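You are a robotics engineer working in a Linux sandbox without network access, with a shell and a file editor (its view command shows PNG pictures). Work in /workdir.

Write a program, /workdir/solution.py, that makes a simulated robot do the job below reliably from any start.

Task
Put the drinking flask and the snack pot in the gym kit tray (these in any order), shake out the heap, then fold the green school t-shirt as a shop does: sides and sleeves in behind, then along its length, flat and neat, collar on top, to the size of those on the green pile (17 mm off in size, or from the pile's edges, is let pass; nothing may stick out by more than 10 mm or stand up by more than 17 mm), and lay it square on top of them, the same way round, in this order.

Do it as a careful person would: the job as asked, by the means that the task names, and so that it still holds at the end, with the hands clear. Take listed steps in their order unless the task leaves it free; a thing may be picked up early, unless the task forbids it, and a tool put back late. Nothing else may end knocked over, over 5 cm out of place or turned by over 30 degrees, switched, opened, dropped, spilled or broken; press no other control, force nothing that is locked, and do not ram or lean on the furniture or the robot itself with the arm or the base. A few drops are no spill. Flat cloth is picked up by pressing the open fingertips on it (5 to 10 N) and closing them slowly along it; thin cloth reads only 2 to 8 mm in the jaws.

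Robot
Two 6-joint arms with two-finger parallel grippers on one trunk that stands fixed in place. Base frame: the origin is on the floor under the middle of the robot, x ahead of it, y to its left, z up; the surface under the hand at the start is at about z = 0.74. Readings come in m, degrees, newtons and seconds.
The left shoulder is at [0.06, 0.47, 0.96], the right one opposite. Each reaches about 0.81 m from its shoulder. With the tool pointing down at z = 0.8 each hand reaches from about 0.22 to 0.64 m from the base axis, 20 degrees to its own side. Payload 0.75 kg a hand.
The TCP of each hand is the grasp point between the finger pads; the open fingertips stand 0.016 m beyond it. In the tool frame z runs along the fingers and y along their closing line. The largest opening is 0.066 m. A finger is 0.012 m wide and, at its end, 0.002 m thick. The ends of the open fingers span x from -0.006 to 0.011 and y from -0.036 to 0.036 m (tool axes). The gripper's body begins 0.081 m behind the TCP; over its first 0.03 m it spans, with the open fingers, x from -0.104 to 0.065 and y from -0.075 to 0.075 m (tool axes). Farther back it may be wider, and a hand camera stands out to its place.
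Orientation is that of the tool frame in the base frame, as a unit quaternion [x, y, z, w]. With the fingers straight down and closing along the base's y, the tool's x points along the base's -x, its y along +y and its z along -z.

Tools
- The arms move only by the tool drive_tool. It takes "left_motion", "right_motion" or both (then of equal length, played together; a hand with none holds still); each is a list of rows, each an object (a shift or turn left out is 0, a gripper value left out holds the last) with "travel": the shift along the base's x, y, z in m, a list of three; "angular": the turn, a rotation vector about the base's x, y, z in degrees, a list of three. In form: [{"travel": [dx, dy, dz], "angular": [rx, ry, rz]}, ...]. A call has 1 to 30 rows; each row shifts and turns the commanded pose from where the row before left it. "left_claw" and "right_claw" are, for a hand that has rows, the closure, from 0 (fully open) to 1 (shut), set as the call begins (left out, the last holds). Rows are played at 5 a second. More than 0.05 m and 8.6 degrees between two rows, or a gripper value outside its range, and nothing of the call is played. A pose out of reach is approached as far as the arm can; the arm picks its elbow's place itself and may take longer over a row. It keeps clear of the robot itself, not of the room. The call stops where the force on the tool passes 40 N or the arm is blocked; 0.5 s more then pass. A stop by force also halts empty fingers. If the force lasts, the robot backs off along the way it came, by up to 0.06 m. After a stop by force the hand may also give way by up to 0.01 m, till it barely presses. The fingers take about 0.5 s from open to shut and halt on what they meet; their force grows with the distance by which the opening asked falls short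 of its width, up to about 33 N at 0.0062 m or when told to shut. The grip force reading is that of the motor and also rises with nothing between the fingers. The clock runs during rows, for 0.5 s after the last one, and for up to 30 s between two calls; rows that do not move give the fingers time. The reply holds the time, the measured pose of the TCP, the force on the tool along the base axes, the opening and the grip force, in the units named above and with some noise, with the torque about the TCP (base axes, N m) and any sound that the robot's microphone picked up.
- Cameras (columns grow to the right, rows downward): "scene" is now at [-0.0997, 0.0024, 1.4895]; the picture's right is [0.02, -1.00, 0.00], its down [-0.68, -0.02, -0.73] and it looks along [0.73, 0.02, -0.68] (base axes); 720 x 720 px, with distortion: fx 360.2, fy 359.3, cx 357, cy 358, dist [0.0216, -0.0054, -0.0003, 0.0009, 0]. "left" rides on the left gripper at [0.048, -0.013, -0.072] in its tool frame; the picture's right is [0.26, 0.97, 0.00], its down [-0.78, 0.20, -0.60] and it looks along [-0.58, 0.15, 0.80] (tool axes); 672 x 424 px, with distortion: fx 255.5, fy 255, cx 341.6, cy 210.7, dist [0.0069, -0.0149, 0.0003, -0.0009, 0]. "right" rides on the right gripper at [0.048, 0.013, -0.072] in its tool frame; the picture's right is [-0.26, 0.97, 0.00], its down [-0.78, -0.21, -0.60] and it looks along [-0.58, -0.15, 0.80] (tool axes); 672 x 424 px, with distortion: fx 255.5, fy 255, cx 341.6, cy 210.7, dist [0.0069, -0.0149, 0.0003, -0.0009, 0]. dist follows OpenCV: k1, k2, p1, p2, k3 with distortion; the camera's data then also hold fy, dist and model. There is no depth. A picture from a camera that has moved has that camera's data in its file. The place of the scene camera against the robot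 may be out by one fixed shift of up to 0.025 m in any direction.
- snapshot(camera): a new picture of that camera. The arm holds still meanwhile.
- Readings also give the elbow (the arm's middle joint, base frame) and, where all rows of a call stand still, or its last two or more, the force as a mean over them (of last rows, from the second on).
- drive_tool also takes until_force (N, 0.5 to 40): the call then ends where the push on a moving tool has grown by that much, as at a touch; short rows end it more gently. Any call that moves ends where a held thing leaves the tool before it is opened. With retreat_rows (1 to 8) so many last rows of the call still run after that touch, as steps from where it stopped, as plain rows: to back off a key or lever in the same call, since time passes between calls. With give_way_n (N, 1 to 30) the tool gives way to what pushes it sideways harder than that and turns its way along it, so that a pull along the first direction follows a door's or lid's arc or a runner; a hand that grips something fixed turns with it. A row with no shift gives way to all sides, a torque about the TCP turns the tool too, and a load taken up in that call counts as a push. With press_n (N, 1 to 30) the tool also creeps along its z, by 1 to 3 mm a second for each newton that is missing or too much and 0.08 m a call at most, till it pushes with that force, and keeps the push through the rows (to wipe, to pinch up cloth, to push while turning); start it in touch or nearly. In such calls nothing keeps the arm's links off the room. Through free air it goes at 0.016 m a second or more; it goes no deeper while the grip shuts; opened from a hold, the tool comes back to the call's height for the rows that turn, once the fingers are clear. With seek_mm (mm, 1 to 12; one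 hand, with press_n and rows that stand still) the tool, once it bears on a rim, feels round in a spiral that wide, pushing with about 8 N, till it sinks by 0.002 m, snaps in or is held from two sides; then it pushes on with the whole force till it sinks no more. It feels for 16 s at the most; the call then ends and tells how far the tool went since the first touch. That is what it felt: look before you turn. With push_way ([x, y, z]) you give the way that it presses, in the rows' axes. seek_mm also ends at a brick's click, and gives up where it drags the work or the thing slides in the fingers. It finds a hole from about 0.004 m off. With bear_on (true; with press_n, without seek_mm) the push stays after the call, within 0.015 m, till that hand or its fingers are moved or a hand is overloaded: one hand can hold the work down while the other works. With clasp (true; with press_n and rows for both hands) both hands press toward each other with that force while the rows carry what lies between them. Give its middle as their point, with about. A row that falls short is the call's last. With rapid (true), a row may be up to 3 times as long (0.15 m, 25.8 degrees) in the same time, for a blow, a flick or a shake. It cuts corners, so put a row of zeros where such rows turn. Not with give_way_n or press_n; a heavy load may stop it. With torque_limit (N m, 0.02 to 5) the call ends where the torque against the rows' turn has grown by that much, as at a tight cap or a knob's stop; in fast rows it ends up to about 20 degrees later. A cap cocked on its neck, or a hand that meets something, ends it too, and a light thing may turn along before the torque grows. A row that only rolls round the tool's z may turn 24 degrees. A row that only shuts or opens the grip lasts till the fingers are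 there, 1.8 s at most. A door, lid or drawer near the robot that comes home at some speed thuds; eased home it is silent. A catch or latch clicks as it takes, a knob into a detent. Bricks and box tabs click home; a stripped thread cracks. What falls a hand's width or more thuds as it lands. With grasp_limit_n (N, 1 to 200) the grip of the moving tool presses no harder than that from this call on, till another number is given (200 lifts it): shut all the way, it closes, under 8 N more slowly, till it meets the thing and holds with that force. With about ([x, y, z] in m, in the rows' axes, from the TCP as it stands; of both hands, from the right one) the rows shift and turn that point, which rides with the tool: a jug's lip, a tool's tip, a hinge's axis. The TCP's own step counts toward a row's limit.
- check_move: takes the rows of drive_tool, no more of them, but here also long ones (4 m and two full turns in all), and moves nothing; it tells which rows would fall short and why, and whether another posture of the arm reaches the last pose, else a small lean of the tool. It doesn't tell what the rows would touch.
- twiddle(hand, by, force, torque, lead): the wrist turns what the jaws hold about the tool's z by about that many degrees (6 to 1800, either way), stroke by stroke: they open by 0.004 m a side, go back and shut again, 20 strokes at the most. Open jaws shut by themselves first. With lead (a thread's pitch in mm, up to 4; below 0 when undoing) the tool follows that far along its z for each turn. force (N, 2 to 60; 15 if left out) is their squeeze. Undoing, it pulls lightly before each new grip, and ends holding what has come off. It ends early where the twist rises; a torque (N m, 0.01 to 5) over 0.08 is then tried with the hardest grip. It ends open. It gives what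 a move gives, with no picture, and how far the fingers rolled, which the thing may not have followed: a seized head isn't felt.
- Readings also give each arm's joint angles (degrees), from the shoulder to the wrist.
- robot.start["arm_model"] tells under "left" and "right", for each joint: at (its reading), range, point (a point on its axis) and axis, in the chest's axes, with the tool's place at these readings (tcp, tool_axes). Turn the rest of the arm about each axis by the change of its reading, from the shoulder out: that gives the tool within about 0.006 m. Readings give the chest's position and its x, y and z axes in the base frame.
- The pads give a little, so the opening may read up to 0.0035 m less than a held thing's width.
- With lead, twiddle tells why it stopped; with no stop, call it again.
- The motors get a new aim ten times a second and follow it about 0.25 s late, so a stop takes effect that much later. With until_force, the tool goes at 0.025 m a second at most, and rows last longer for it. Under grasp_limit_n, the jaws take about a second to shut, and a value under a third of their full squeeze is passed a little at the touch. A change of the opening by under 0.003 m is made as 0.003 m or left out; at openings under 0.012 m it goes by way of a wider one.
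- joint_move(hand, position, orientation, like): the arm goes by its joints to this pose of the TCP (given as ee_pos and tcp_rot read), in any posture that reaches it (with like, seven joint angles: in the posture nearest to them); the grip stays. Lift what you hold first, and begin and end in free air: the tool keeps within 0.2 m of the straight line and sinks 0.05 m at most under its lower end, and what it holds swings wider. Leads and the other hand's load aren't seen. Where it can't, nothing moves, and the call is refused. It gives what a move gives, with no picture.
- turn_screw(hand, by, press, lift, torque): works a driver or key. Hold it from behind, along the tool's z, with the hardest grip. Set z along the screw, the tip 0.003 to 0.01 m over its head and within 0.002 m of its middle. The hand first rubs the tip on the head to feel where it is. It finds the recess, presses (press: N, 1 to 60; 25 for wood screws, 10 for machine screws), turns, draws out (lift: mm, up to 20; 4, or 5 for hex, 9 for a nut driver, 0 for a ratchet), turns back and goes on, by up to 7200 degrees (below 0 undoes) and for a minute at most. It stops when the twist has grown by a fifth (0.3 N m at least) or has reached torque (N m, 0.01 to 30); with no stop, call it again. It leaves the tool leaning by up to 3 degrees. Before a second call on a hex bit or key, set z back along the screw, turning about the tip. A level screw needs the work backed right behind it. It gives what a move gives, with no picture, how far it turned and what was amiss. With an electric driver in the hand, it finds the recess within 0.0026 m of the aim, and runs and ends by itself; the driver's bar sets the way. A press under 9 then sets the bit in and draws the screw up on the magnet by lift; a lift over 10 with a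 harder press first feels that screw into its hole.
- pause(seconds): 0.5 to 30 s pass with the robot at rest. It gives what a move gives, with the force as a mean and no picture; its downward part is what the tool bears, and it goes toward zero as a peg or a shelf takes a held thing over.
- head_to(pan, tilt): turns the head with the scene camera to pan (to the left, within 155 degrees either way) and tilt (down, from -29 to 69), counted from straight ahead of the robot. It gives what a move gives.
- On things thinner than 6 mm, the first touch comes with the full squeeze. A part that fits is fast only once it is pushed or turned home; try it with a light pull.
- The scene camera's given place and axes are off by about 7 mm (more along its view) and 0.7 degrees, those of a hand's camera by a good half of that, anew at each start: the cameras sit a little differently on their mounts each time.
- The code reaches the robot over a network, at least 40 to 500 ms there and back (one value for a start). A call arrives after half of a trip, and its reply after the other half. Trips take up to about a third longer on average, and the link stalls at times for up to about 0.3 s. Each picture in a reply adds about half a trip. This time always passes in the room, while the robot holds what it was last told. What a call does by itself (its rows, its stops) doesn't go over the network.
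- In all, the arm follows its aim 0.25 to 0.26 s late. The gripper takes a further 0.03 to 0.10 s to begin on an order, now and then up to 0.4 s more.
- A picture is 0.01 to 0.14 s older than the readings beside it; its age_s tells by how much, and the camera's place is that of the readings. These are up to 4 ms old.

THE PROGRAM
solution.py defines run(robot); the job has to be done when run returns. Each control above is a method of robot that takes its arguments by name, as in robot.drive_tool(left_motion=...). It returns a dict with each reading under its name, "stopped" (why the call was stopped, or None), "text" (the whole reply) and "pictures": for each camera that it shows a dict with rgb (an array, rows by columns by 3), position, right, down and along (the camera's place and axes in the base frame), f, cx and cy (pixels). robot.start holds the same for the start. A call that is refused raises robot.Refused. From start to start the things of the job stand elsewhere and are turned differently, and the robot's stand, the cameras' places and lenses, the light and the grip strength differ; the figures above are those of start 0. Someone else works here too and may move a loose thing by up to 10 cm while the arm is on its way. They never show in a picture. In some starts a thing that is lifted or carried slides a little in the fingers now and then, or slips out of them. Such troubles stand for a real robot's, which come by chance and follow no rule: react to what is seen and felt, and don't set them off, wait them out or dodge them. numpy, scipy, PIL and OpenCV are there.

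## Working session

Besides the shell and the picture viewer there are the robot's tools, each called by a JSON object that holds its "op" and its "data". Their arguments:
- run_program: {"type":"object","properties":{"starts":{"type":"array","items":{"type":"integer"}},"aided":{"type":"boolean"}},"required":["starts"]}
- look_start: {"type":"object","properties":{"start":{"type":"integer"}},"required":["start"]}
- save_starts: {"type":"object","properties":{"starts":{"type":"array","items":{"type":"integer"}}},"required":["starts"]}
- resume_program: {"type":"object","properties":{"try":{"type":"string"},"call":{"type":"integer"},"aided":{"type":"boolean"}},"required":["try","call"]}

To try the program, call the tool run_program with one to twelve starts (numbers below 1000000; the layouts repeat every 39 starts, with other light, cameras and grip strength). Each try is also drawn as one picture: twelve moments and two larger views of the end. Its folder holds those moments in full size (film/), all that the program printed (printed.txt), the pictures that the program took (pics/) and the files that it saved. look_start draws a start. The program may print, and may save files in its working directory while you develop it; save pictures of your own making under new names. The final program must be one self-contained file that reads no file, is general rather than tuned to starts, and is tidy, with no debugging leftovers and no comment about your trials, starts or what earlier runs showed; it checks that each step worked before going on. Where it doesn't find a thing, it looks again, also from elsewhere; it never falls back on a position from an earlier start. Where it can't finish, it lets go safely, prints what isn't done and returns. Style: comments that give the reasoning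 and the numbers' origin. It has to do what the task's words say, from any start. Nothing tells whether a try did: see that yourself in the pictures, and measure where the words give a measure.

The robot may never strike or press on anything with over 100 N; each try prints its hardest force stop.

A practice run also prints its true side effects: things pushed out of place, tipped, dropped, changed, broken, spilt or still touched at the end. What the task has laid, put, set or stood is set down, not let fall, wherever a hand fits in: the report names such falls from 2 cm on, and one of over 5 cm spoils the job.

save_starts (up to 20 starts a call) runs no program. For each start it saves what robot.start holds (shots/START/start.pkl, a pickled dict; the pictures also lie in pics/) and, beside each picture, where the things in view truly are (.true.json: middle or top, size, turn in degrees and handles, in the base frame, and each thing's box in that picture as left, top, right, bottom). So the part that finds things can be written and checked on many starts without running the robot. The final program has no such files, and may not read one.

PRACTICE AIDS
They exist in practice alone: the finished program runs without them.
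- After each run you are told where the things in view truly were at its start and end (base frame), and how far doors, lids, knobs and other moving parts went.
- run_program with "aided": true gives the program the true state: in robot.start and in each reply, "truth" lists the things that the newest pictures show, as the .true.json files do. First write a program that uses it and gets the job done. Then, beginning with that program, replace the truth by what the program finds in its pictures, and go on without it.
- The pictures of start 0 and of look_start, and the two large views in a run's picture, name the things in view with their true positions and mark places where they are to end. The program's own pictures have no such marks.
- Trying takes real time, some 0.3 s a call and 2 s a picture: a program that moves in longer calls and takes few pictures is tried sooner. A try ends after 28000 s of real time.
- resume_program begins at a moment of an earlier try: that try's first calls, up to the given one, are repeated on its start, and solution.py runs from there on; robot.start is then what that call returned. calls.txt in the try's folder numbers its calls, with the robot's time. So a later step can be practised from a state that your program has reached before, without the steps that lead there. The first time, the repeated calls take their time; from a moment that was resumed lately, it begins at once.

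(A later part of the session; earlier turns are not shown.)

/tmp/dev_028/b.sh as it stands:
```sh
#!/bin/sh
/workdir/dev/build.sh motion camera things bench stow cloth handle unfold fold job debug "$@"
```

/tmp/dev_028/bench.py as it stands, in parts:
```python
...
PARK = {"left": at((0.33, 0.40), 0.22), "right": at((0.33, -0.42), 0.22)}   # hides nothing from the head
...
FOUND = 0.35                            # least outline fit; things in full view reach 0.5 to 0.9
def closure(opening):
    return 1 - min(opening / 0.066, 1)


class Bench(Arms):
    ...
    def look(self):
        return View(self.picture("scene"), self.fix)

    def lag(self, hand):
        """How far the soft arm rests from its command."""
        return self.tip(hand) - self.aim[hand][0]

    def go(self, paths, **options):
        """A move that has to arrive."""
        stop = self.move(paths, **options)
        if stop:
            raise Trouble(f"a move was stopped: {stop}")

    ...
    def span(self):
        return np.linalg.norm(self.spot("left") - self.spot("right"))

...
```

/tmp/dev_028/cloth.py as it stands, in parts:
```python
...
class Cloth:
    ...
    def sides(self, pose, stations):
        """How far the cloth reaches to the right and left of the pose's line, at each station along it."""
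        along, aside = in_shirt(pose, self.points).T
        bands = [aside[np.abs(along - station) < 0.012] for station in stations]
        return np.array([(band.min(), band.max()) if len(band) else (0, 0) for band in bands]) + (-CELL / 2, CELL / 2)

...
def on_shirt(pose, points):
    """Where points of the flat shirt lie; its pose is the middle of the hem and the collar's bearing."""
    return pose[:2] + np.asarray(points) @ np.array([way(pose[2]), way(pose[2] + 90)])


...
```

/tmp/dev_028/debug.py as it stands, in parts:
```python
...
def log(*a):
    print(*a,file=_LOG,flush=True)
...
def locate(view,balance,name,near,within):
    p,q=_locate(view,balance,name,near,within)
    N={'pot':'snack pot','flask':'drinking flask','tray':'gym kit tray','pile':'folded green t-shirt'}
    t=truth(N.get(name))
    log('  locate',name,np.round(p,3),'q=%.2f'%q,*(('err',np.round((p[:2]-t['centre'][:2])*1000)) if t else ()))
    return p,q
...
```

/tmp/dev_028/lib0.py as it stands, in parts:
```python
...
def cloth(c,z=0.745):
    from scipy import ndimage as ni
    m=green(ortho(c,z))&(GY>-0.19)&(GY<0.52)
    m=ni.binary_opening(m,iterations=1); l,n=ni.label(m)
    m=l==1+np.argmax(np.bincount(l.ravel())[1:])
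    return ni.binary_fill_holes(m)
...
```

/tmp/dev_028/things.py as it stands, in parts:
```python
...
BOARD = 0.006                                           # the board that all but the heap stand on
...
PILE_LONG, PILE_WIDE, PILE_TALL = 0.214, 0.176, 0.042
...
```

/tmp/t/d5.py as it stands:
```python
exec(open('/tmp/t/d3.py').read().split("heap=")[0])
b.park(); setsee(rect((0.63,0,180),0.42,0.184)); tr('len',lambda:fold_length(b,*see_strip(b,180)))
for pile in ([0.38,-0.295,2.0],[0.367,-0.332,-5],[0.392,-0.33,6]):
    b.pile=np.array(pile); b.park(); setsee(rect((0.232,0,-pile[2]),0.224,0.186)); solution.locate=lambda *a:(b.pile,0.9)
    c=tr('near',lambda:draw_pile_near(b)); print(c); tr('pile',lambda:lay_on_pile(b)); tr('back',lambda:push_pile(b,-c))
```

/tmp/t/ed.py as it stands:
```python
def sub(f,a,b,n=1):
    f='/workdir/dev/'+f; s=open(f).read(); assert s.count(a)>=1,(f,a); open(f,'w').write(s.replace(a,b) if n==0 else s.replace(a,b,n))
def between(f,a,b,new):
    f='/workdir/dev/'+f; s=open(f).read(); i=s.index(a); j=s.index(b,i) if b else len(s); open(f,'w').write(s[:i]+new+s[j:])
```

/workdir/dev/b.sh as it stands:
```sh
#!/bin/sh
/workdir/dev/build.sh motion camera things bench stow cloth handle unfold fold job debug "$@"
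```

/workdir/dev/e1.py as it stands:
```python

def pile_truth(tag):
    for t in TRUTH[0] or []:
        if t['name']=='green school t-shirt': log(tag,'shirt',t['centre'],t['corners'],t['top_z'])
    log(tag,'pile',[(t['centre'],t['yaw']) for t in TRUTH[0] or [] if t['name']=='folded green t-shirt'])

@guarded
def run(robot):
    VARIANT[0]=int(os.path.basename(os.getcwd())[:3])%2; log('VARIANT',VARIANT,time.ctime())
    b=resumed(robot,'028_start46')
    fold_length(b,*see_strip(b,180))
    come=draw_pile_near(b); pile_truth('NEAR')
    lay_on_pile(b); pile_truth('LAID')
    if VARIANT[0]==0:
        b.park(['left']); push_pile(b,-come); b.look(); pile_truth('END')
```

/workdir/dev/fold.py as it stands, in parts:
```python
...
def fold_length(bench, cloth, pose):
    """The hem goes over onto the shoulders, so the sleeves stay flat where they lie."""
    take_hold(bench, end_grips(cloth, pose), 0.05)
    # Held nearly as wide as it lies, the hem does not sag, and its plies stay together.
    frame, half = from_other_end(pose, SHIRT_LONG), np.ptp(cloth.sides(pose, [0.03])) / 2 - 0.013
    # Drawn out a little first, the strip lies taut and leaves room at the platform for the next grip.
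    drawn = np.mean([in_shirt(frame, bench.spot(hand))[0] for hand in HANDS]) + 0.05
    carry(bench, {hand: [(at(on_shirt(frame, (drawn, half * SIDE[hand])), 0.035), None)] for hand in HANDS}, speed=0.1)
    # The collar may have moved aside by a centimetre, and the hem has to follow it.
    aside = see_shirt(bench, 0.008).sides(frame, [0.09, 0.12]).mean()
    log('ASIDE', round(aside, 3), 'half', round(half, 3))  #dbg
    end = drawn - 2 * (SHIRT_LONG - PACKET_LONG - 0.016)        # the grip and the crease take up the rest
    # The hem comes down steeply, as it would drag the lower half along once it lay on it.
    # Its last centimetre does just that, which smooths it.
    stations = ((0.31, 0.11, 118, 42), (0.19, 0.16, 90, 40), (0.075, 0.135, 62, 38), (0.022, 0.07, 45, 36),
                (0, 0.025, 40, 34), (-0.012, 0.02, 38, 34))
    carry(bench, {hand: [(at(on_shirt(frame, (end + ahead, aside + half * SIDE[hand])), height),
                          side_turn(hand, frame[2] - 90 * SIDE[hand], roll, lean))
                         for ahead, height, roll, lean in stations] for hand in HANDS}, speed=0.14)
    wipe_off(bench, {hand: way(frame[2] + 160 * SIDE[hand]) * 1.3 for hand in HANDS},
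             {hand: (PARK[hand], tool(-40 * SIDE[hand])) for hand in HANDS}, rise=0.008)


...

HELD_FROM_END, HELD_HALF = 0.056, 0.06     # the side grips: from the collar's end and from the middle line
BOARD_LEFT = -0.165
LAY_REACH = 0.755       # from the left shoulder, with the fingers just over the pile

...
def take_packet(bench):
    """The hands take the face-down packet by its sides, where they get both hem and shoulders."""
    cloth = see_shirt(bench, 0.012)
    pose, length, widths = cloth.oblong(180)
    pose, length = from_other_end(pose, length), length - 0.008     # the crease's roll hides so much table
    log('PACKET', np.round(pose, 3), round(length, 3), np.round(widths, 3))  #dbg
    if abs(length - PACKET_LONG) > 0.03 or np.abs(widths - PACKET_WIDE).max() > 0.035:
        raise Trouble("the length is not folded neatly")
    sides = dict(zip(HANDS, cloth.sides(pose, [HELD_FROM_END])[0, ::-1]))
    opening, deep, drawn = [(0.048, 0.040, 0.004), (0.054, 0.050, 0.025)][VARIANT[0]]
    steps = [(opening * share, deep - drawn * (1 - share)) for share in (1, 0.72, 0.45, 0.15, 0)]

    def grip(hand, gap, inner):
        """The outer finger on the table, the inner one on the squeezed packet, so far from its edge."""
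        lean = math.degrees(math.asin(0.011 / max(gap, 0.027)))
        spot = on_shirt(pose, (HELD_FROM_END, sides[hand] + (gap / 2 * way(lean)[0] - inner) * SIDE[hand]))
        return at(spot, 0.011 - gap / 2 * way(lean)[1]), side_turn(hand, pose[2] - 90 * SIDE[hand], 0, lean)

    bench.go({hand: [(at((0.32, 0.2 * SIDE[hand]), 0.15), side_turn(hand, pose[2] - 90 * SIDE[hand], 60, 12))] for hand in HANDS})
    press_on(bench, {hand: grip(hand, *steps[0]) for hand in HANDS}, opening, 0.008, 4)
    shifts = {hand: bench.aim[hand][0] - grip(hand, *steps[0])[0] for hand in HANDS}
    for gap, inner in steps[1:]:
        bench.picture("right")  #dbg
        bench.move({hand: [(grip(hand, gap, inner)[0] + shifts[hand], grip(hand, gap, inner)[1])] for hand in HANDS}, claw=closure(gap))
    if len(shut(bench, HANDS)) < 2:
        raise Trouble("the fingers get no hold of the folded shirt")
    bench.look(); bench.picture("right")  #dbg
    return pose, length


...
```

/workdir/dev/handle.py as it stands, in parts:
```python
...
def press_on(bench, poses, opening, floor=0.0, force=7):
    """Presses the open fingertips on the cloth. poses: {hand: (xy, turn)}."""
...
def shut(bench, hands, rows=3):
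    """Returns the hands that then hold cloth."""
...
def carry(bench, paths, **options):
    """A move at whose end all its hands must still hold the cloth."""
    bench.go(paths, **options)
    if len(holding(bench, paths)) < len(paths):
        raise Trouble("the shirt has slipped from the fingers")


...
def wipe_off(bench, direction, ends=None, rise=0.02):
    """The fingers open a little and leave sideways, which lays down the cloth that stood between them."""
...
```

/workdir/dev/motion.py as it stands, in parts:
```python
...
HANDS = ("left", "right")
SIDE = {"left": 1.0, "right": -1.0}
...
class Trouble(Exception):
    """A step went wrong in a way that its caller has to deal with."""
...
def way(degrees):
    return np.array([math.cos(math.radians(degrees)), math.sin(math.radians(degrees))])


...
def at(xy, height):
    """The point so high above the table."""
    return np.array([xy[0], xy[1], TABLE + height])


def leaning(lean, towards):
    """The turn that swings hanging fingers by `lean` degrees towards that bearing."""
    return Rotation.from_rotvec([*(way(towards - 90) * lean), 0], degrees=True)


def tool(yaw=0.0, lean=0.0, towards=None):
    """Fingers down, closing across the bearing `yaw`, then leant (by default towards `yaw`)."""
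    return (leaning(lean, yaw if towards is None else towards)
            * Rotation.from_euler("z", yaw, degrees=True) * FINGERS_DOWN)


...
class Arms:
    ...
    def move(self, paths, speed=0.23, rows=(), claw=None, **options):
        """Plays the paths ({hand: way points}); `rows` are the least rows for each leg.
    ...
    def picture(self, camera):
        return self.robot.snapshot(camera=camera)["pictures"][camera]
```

View /tmp/o.png

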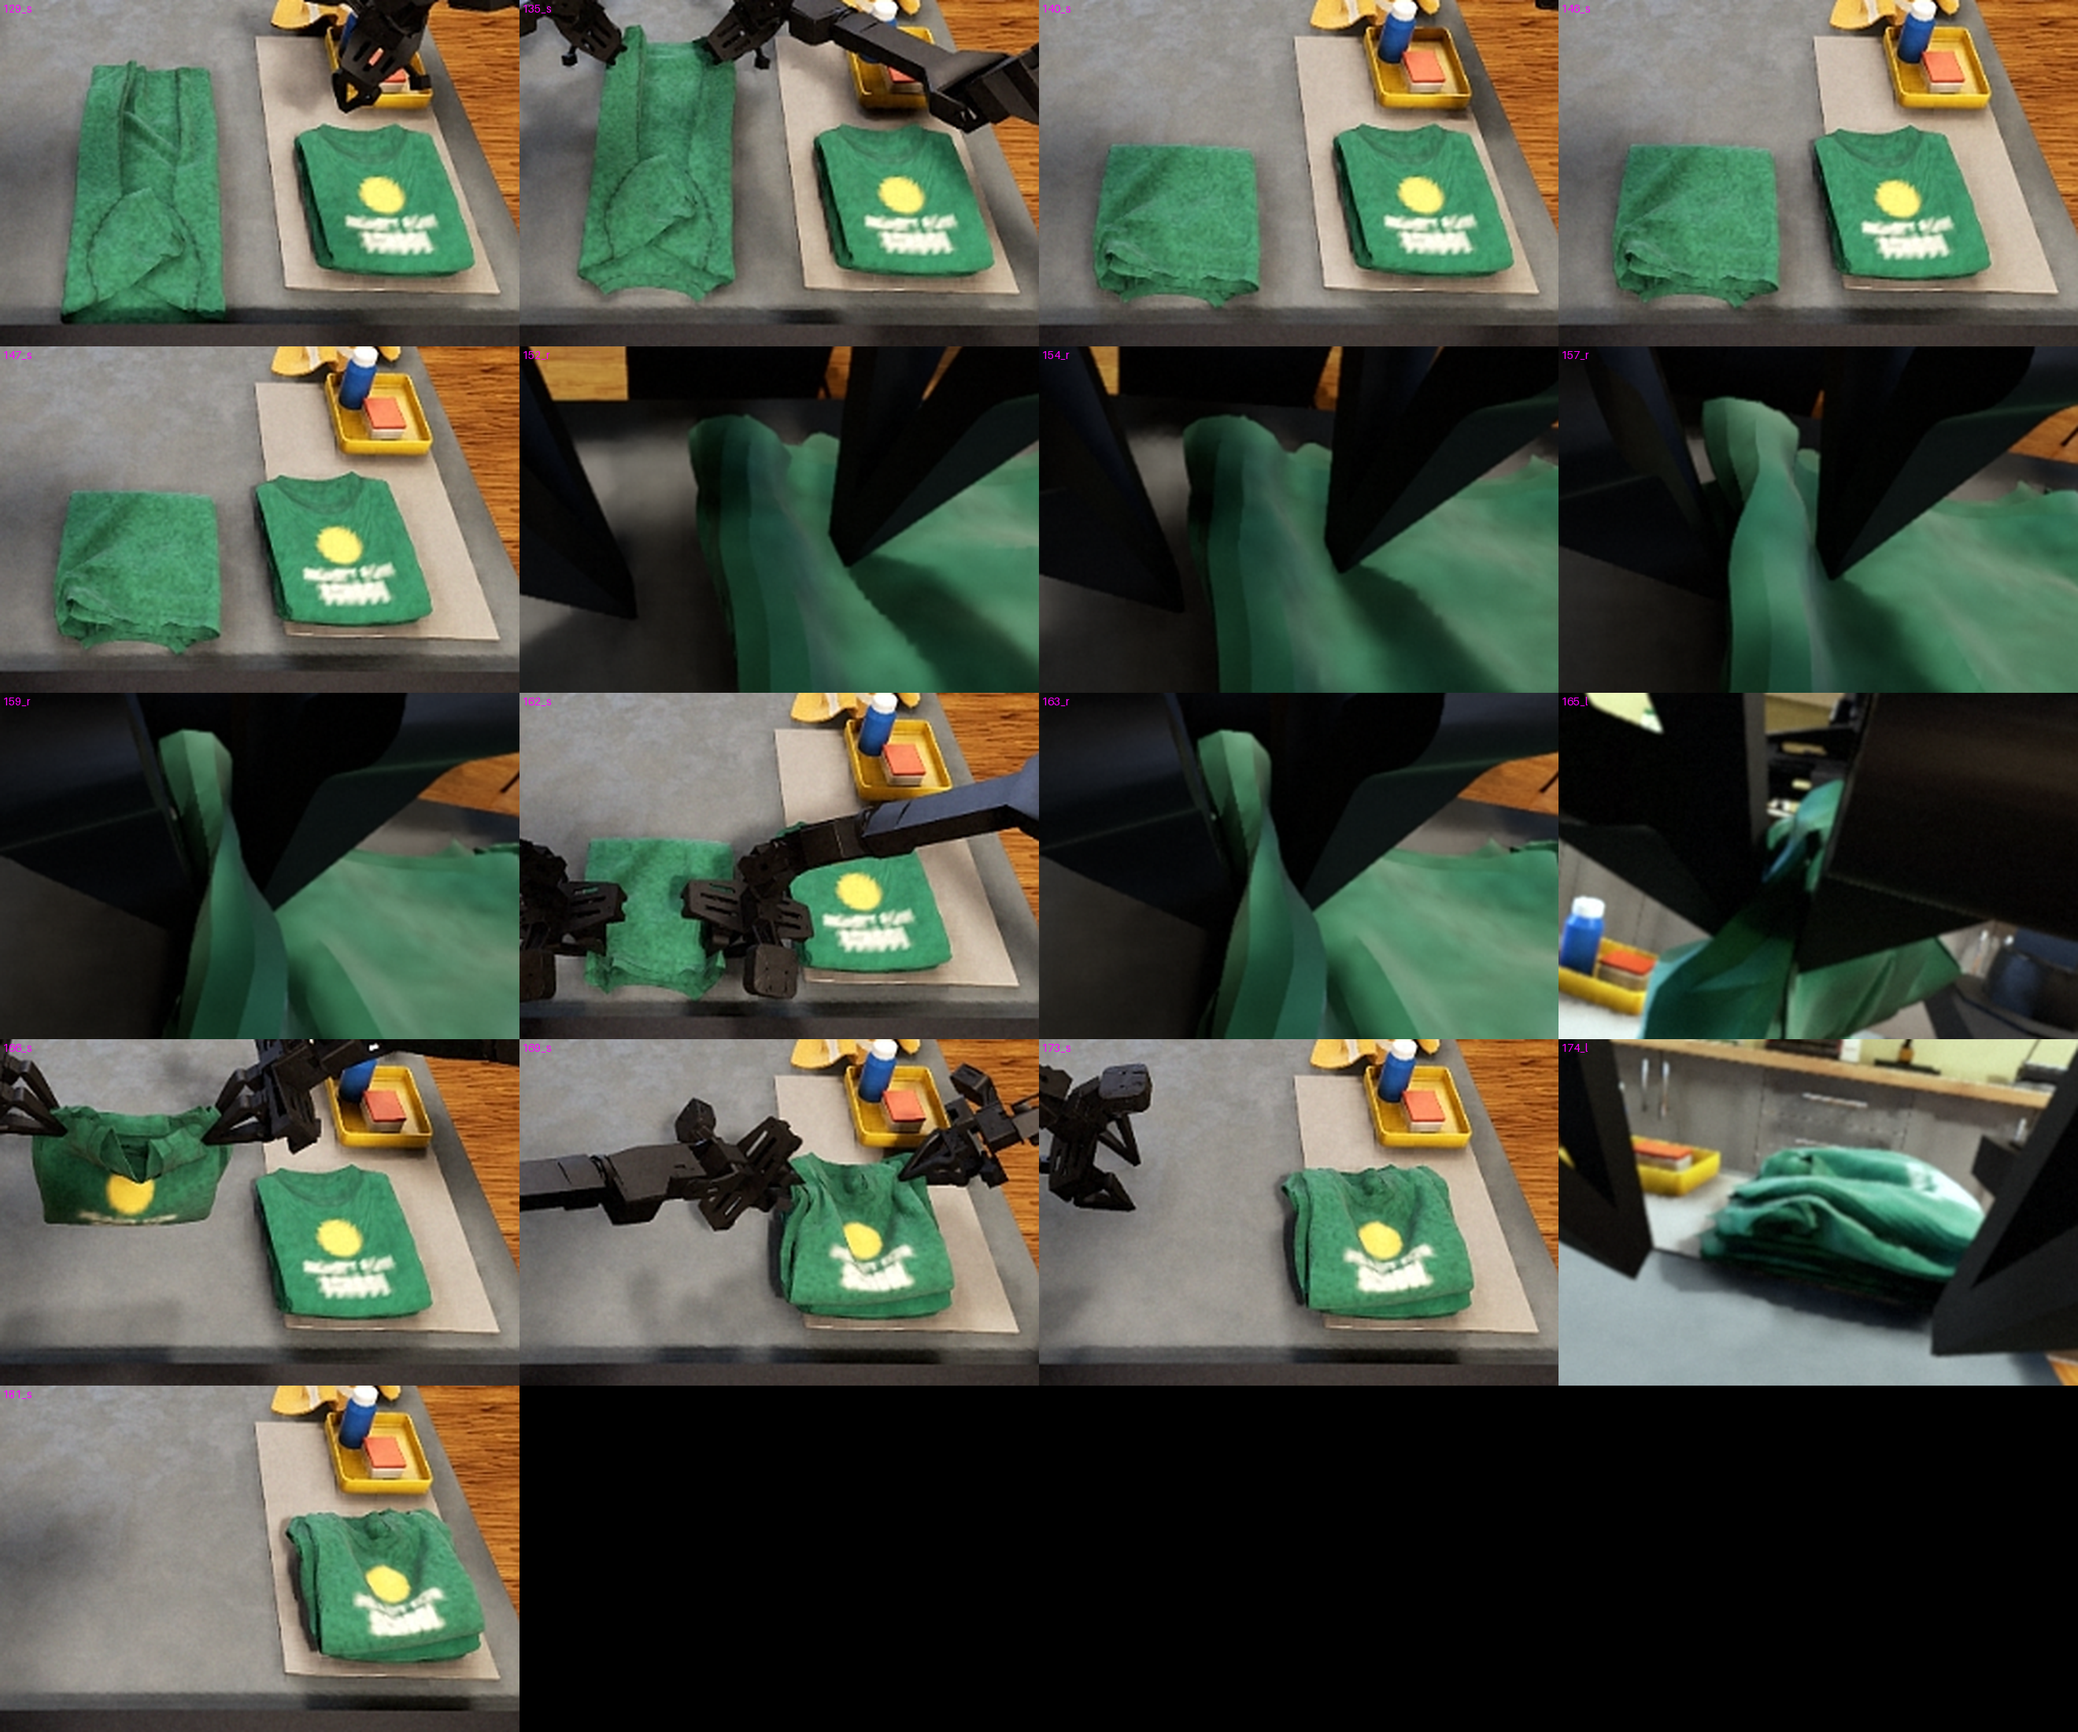

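View /tmp/o2.png

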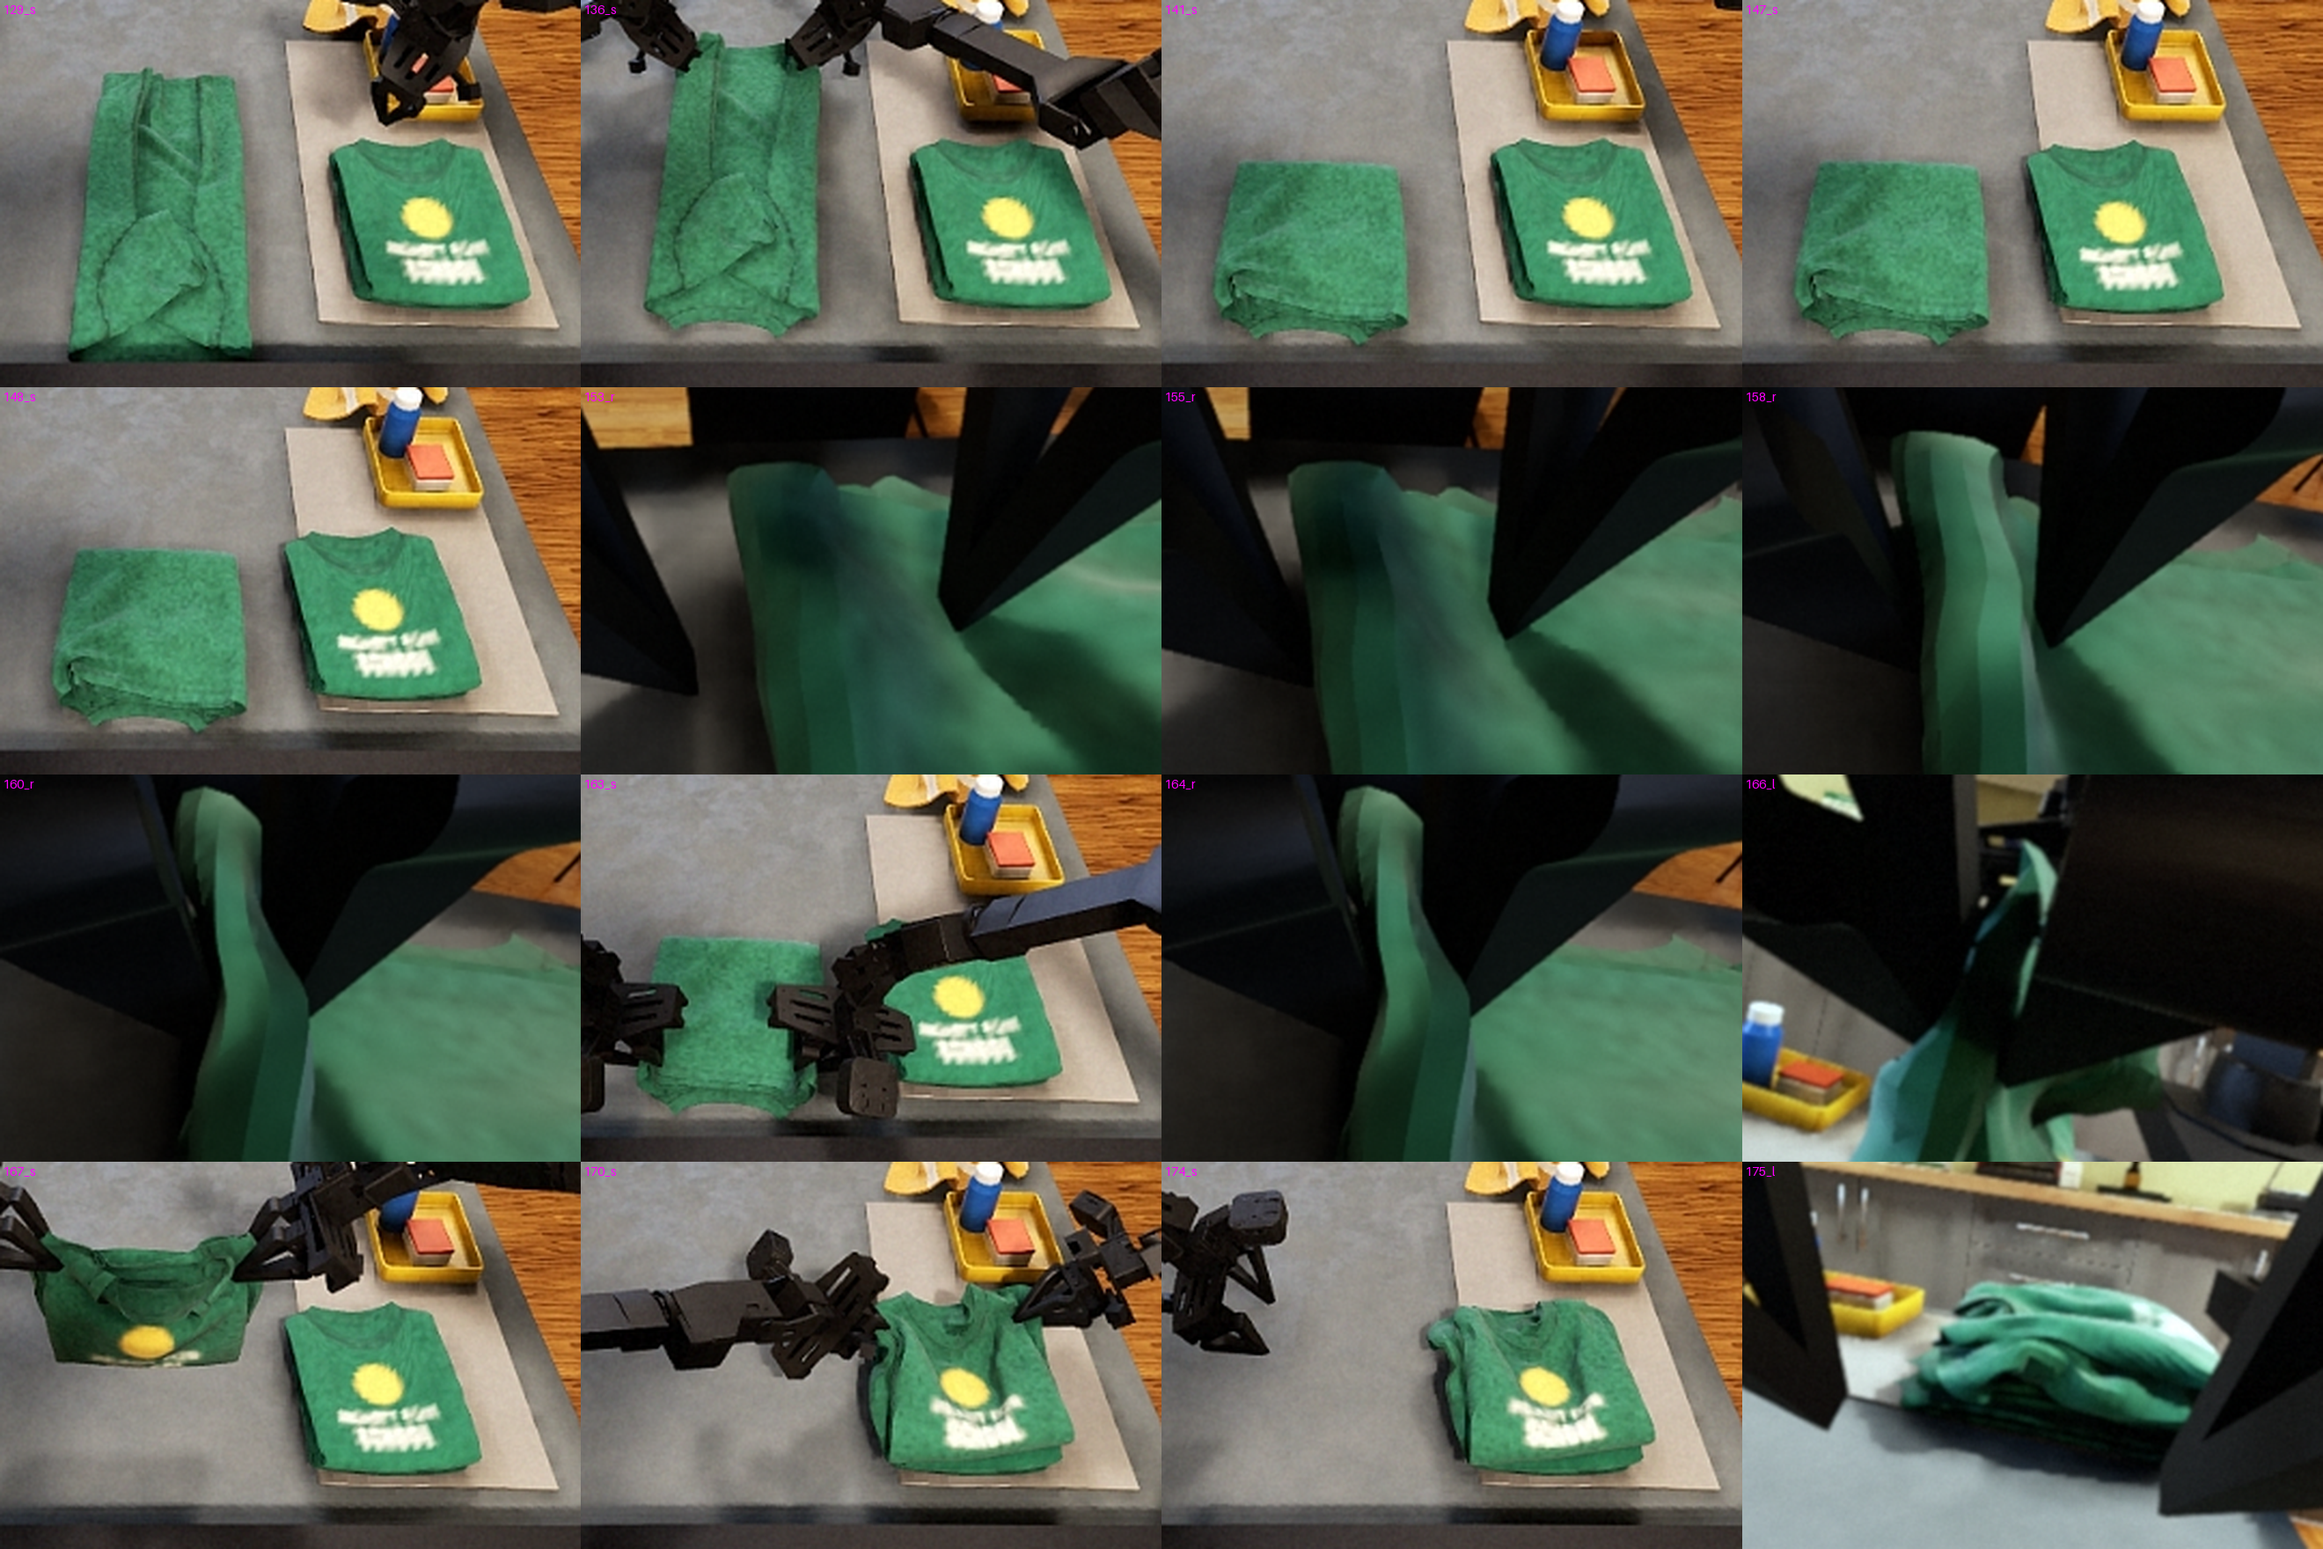

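```bash
cd /workdir/dev; cp fold.py /tmp/fold_038.py; cat > /tmp/t/e40.py <<'E'
exec(open('/tmp/t/ed.py').read())
F='fold.py'
sub(F,'for hand in HANDS]) + 0.05\n','for hand in HANDS]) + 0.07\n')
between(F,'HELD_FROM_END, HELD_HALF =','BOARD_LEFT','HELD_FROM_END, HELD_HALF = 0.048, 0.066     # the grips on the shoulders: from the collar\'s end and from the middle line\n')
sub(F,'LAY_REACH = 0.755','LAY_REACH = 0.745')
between(F,'    sides = dict(zip(HANDS, cloth.sides(pose, [HELD_FROM_END])',None,'''    middle, opening = cloth.sides(pose, [HELD_FROM_END]).mean(), 0.052

    def grip(hand, gap):
        """The outer finger on the table, the inner one standing still on the squeezed packet."""
        tilt = math.degrees(math.asin(0.009 / max(gap, 0.035)))
        spot = on_shirt(pose, (HELD_FROM_END - gap / 2, middle + HELD_HALF * SIDE[hand]))
        return at(spot, 0.009 - gap / 2 * way(tilt)[1]), leaning(tilt, pose[2]) * tool(pose[2] - 90 * SIDE[hand], HELD_LEAN[hand])

    bench.go({hand: [(at((0.32, 0.2 * SIDE[hand]), 0.15), grip(hand, opening)[1])] for hand in HANDS})
    press_on(bench, {hand: grip(hand, opening) for hand in HANDS}, opening, 0.008, 5)
    shifts = {hand: bench.aim[hand][0] - grip(hand, opening)[0] for hand in HANDS}
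    for gap in opening * np.array([0.7, 0.4, 0.1]):
        bench.picture("right")  #dbg
        bench.move({hand: [(grip(hand, gap)[0] + shifts[hand], grip(hand, gap)[1])] for hand in HANDS}, claw=closure(gap))
    if len(shut(bench, HANDS)) < 2:
        raise Trouble("the fingers get no hold of the folded shirt")
    bench.look(); bench.picture("right")  #dbg
    return pose, length


HELD_LEAN = {"left": 32, "right": 27}


def lay_on_pile(bench):
    """Lifted by its open end, the packet hangs with its flaps locked in. Its crease is set on the
    pile's near edge and the collar laid down away from the robot, which turns it face up."""
    pose, length = take_packet(bench)
    hanging, half, top = length - HELD_FROM_END + 0.005, bench.span() / 2 + 0.003, BOARD + PILE_TALL
    start = np.r_[(bench.spot("left") + bench.spot("right")) / 2, pose[2]]

    def follow(frame, stations, speed, lags=dict.fromkeys(HANDS, 0)):
        paths = {hand: [] for hand in HANDS}
        for hand in HANDS:
            for ahead, height, lean in stations:
                spot = on_shirt(frame, (ahead, half * SIDE[hand]))
                paths[hand].append((at(spot, height) - lags[hand], tool(frame[2] - (80 if frame is not start and hand == "left" else 90) * SIDE[hand], max(lean, HELD_LEAN[hand]))))
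        carry(bench, paths, speed=speed)

    over = top + hanging + 0.045
    follow(start, [(0.003, 0.025, 0), (0.02, 0.07, 0), (0.07, 0.14, 0), (0.07, over, 40)], 0.13)
    bench.picture("left")  #dbg
    seen, fit = locate(bench.look(), bench.balance, "pile", bench.pile, 0.13)
    if fit > FOUND and np.linalg.norm(seen[:2] - bench.pile[:2]) > 0.012:
        bench.pile = seen
    crease = np.r_[on_shirt(bench.pile, (0.008 - length / 2, 0)) + (0.005, -0.004), bench.pile[2]]

    def arc(angle):
        ahead, rise = way(angle) * (hanging - 0.01 - 0.012 * min(angle / 45, 1))
        return 0.006 + ahead, top + 0.008 + rise, 30 + angle / 9

    log('END', 'pile', np.round(bench.pile, 3), 'half', round(half, 3))  #dbg
    follow(crease, [(0.006, over, 40)] + [arc(angle) for angle in (90, 65)], 0.12)
    bench.look()  #dbg
    follow(crease, [arc(angle) for angle in (42, 22)], 0.12)
    follow(crease, [arc(4)], 0.06, {hand: bench.lag(hand) for hand in HANDS})
    bench.look()  #dbg
    wipe_off(bench, {hand: way(bench.pile[2] + 25 * SIDE[hand]) * 1.2 for hand in HANDS},
             {"left": (at((0.38, 0.06), 0.15), tool(-90, 35)), "right": (PARK["right"] + (0, -0.1, 0), tool(40))}, rise=0.015)
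    bench.look(); bench.picture("left")  #dbg
''')
E
python3 /tmp/t/e40.py; sed -i 's/    if VARIANT\[0\]==0:/    if 0:/' e1.py; ./b.sh e1; cd /workdir; sed -i 's/0.232,0,-pile/0.255,0,-pile/' /tmp/t/d5.py; python3 /tmp/t/d5.py 2>&1 | tail -30; sed -n 22,48p /tmp/t/dry.log | cut -c1-170
```

```text
  File "/workdir/solution.py", line 1287, in lay_on_pile
    pose, length = take_packet(bench)
                   ~~~~~~~~~~~^^^^^^^
  File "/workdir/solution.py", line 1270, in take_packet
    press_on(bench, {hand: grip(hand, opening) for hand in HANDS}, opening, 0.008, 5)
    ~~~~~~~~^^^^^^^^^^^^^^^^^^^^^^^^^^^^^^^^^^^^^^^^^^^^^^^^^^^^^^^^^^^^^^^^^^^^^^^^^
  File "/workdir/solution.py", line 855, in press_on
    bench.move({hand: [(at(xy, floor + 0.008) - bench.lag(hand), None)] for hand, (xy, _) in poses.items()}, speed=0.06)
    ~~~~~~~~~~^^^^^^^^^^^^^^^^^^^^^^^^^^^^^^^^^^^^^^^^^^^^^^^^^^^^^^^^^^^^^^^^^^^^^^^^^^^^^^^^^^^^^^^^^^^^^^^^^^^^^^^^^^
  File "/workdir/solution.py", line 1370, in _lmove
    stop=_move(s,paths,*a,**k); r=s.reply
  File "/workdir/solution.py", line 174, in move
    poses, wish = self.plan(paths, speed, rows, options.get("rapid", False))
                  ~~~~~~~~~^^^^^^^^^^^^^^^^^^^^^^^^^^^^^^^^^^^^^^^^^^^^^^^^^
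  File "/workdir/solution.py", line 155, in plan
    raise Trouble("no smooth way for the wrist")
solution.Trouble: no smooth way for the wrist
ok len
ok near
0.0746660771979134
FAIL pile
ok back
ok near
0.11733379617725578
ok pile
ok back
ok near
0.10868944903214345
ok pile
ok back
[   0| 40.2] push_pile    R [ 0.33  -0.52   0.962] e=[0 0 2] l=0 F=[0 0 0] w=66.0 
  pic ?
PACKET [ 0.254  0.    -1.817] 0.219 [0.19  0.189 0.188 0.188 0.189 0.187 0.188]
[   0| 43.4] take_packet  L [0.32  0.2   0.896] e=[0 0 6] l=33 F=[0 0 1] w=66.0 R [ 0.32  -0.2    0.892] e=[0 0 2] l=29 F=[0 0 0] w=66.0 
[   0| 45.6] press_on     L [0.278 0.065 0.784] e=[0 0 6] l=29 F=[0 0 1] w=52.0 R [ 0.274 -0.066  0.78 ] e=[0 0 2] l=25 F=[0 0 0] w=52.0 
[   1| 49.2] push_pile    R [ 0.373 -0.097  0.758] e=[0 0 2] l=25 F=[0 0 0] w=66.0 
[   1| 52.0] press        R [ 0.373 -0.097  0.758] e=[0 0 2] l=25 F=[0 0 0] w=66.0 
GROUND [ 0.373 -0.097  0.758] 0.033
[   1| 56.0] push_pile    R [ 0.377 -0.197  0.776] e=[0 0 2] l=25 F=[0 0 0] w=66.0 
PUSHED [ 0.    -0.     0.002]
[   1| 59.6] push_pile    R [ 0.33  -0.52   0.962] e=[0 0 2] l=0 F=[0 0 0] w=66.0 
[   1| 63.4] park         L [0.33  0.4   0.966] e=[0 0 6] l=0 F=[0 0 1] w=66.0 R [ 0.33  -0.42   0.962] e=[0 0 2] l=0 F=[0 0 0] w=66.0 
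  pic ?
[   1| 67.4] push_pile    R [ 0.356 -0.455  0.758] e=[0 0 2] l=25 F=[0 0 0] w=66.0 
[   1| 70.2] press        R [ 0.356 -0.455  0.758] e=[0 0 2] l=25 F=[0 0 0] w=66.0 
GROUND [ 0.356 -0.455  0.758] 0.027
[   1| 74.6] push_pile    R [ 0.369 -0.312  0.77 ] e=[0 0 2] l=25 F=[0 0 0] w=66.0 
PUSHED [-0.     0.     0.002]
[   1| 77.8] push_pile    R [ 0.33  -0.52   0.962] e=[0 0 2] l=0 F=[0 0 0] w=66.0 
  pic ?
PACKET [ 0.254 -0.     4.869] 0.219 [0.19  0.19  0.19  0.19  0.189 0.189 0.189]
[   1| 81.0] take_packet  L [0.32  0.2   0.896] e=[0 0 6] l=33 F=[0 0 1] w=66.0 R [ 0.32  -0.2    0.892] e=[0 0 2] l=29 F=[0 0 0] w=66.0 
[   1| 83.2] press_on     L [0.27  0.068 0.784] e=[0 0 6] l=25 F=[0 0 1] w=52.0 R [ 0.281 -0.064  0.78 ] e=[0 0 2] l=28 F=[0 0 0] w=52.0 
[   1| 84.6] press_on     L [0.27  0.068 0.756] e=[0 0 6] l=23 F=[0 0 1] w=52.0 R [ 0.281 -0.064  0.756] e=[0 0 2] l=26 F=[0 0 0] w=52.0 
[   1| 86.4] press        L [0.27  0.068 0.756] e=[0 0 6] l=23 F=[0 0 1] w=52.0 R [ 0.281 -0.064  0.756] e=[0 0 2] l=26 F=[0 0 0] w=52.0 
  pic ?
[   1| 87.4] take_packet  L [0.278 0.068 0.756] e=[0 0 4] l=22 F=[0 0 1] w=36.4 R [ 0.289 -0.063  0.756] e=[0 0 4] l=24 F=[0 0 0] w=36.4 
```

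```bash
cd /workdir/dev; python3 - <<'E'
exec(open('/tmp/t/ed.py').read())
F='fold.py'
sub(F,'HELD_LEAN = {"left": 32, "right": 27}','HELD_LEAN = {"left": 24, "right": 24}')
sub(F,'0.048, 0.066 ','0.048, 0.069 ')
sub(F,'max(gap, 0.035)','max(gap, 0.04)')
E
./b.sh e1; cd /workdir; python3 /tmp/t/d5.py 2>&1 | tail -30; sed -n 22,48p /tmp/t/dry.log | cut -c1-170
```

```text
ok len
ok near
0.07160507939316285
ok pile
ok back
ok near
0.11451470755482213
ok pile
ok back
ok near
0.10552476347678663
ok pile
ok back
[   0| 40.2] push_pile    R [ 0.33  -0.52   0.962] e=[0 0 2] l=0 F=[0 0 0] w=66.0 
  pic ?
PACKET [ 0.254  0.    -1.817] 0.219 [0.19  0.189 0.188 0.188 0.189 0.187 0.188]
[   0| 43.4] take_packet  L [0.32  0.2   0.896] e=[0 0 6] l=26 F=[0 0 1] w=66.0 R [ 0.32  -0.2    0.892] e=[0 0 2] l=26 F=[0 0 0] w=66.0 
[   0| 45.6] press_on     L [0.278 0.068 0.784] e=[0 0 6] l=26 F=[0 0 1] w=52.0 R [ 0.274 -0.069  0.78 ] e=[0 0 2] l=25 F=[0 0 0] w=52.0 
[   0| 47.0] press_on     L [0.278 0.068 0.756] e=[0 0 6] l=23 F=[0 0 1] w=52.0 R [ 0.274 -0.069  0.756] e=[0 0 2] l=22 F=[0 0 0] w=52.0 
[   0| 48.8] press        L [0.278 0.068 0.756] e=[0 0 6] l=23 F=[0 0 1] w=52.0 R [ 0.274 -0.069  0.756] e=[0 0 2] l=22 F=[0 0 0] w=52.0 
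  pic ?
[   0| 49.8] take_packet  L [0.286 0.068 0.756] e=[0 0 4] l=23 F=[0 0 1] w=36.4 R [ 0.282 -0.07   0.756] e=[0 0 4] l=22 F=[0 0 0] w=36.4 
  pic ?
[   0| 50.8] take_packet  L [0.294 0.068 0.758] e=[0 0 4] l=23 F=[0 0 1] w=20.8 R [ 0.29  -0.07   0.758] e=[0 0 4] l=23 F=[0 0 0] w=20.8 
  pic ?
[   0| 51.8] take_packet  L [0.302 0.068 0.76 ] e=[0 0 4] l=24 F=[0 0 1] w=5.2 R [ 0.297 -0.07   0.76 ] e=[0 0 4] l=23 F=[0 0 0] w=5.2 
[   0| 53.2] grip         L [0.302 0.068 0.759] e=[0 0 4] l=24 F=[0 0 1] w=3.0 R [ 0.297 -0.07   0.759] e=[0 0 4] l=23 F=[0 0 0] w=3.0 
  pic ?
  pic ?
[   0| 56.6] lay_on_pile  L [0.372 0.068 1.013] e=[0 0 4] l=40 F=[0 0 1] w=3.0 R [ 0.367 -0.075  1.013] e=[0 0 4] l=40 F=[0 0 0] w=3.0 
  pic ?
  pic ?
END pile [ 0.377 -0.223  2.   ] half 0.072
[   0| 60.8] lay_on_pile  L [ 0.35  -0.156  0.94 ] e=[0 0 4] l=37 F=[0 0 1] w=3.0 R [ 0.355 -0.3    0.94 ] e=[0 0 4] l=37 F=[0 0 0] w=3.0 
  pic ?
[   0| 62.8] lay_on_pile  L [ 0.433 -0.154  0.86 ] e=[0 0 4] l=43 F=[0 0 1] w=3.0 R [ 0.438 -0.298  0.86 ] e=[0 0 4] l=32 F=[0 0 0] w=3.0 
[   0| 64.6] lay_on_pile  L [ 0.449 -0.153  0.807] e=[0 0 4] l=45 F=[0 0 1] w=3.0 R [ 0.454 -0.297  0.807] e=[0 0 4] l=30 F=[0 0 0] w=3.0 
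  pic ?
[   0| 66.0] grip         L [ 0.449 -0.153  0.806] e=[0 0 4] l=45 F=[0 0 1] w=16.0 R [ 0.454 -0.297  0.806] e=[0 0 4] l=30 F=[0 0 0] w=16.0 
[   0| 69.0] wipe_off     L [0.38  0.06  0.894] e=[0 0 4] l=35 F=[0 0 1] w=16.0 R [ 0.33  -0.52   0.964] e=[0 0 4] l=0 F=[0 0 0] w=16.0 
```

{"op": "resume_program", "data": {"try": "028_start46", "call": 101, "aided": true}}

```text
start 46: the program ran to its end; ended at 238 s after 42 calls; force stops 0; side effects: gym pile was pushed out of place; picture: runs/040_start46/film.png
truly, at the start (base frame, m): drinking flask middle [0.66, -0.222, 0.797], turned -91.0 degrees; gym tray top [0.615, -0.348, 0.75], turned -91.0 degrees; snack pot middle [0.572, -0.22, 0.762], turned -91.0 degrees; green school t-shirt middle [0.46, 0.163, 0.774], its own corners (two of the hem, then the upper outer ends) [[0.467, 0.207, 0.741], [0.487, 0.157, 0.742], [0.469, 0.047, 0.741], [0.402, 0.203, 0.741]], the middle of its top edge [0.459, 0.133, 0.796], 18% lying open; folded green t-shirt middle [0.378, -0.295, 0.777], turned -90.0 degrees; folded green t-shirt middle [0.388, -0.293, 0.756], turned -93.0 degrees; pile board middle [0.478, -0.293, 0.743], turned -91.0 degrees; gym kit tray middle [0.615, -0.348, 0.761], turned -91.0 degrees
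truly, at the end (base frame, m): drinking flask middle [0.649, -0.321, 0.801], turned -91.0 degrees; gym tray top [0.614, -0.348, 0.75], turned -91.0 degrees; snack pot middle [0.596, -0.353, 0.766], turned -88.0 degrees; green school t-shirt middle [0.346, -0.232, 0.801], its own corners (two of the hem, then the upper outer ends) [[0.455, -0.161, 0.804], [0.47, -0.285, 0.803], [0.337, -0.196, 0.802], [0.337, -0.265, 0.793]], the middle of its top edge [0.428, -0.222, 0.793], 31% lying open; folded green t-shirt middle [0.37, -0.232, 0.777], turned -87.0 degrees; folded green t-shirt middle [0.382, -0.232, 0.756], turned -90.0 degrees; pile board middle [0.478, -0.293, 0.743], turned -91.0 degrees; gym kit tray middle [0.614, -0.348, 0.761], turned -91.0 degrees
```

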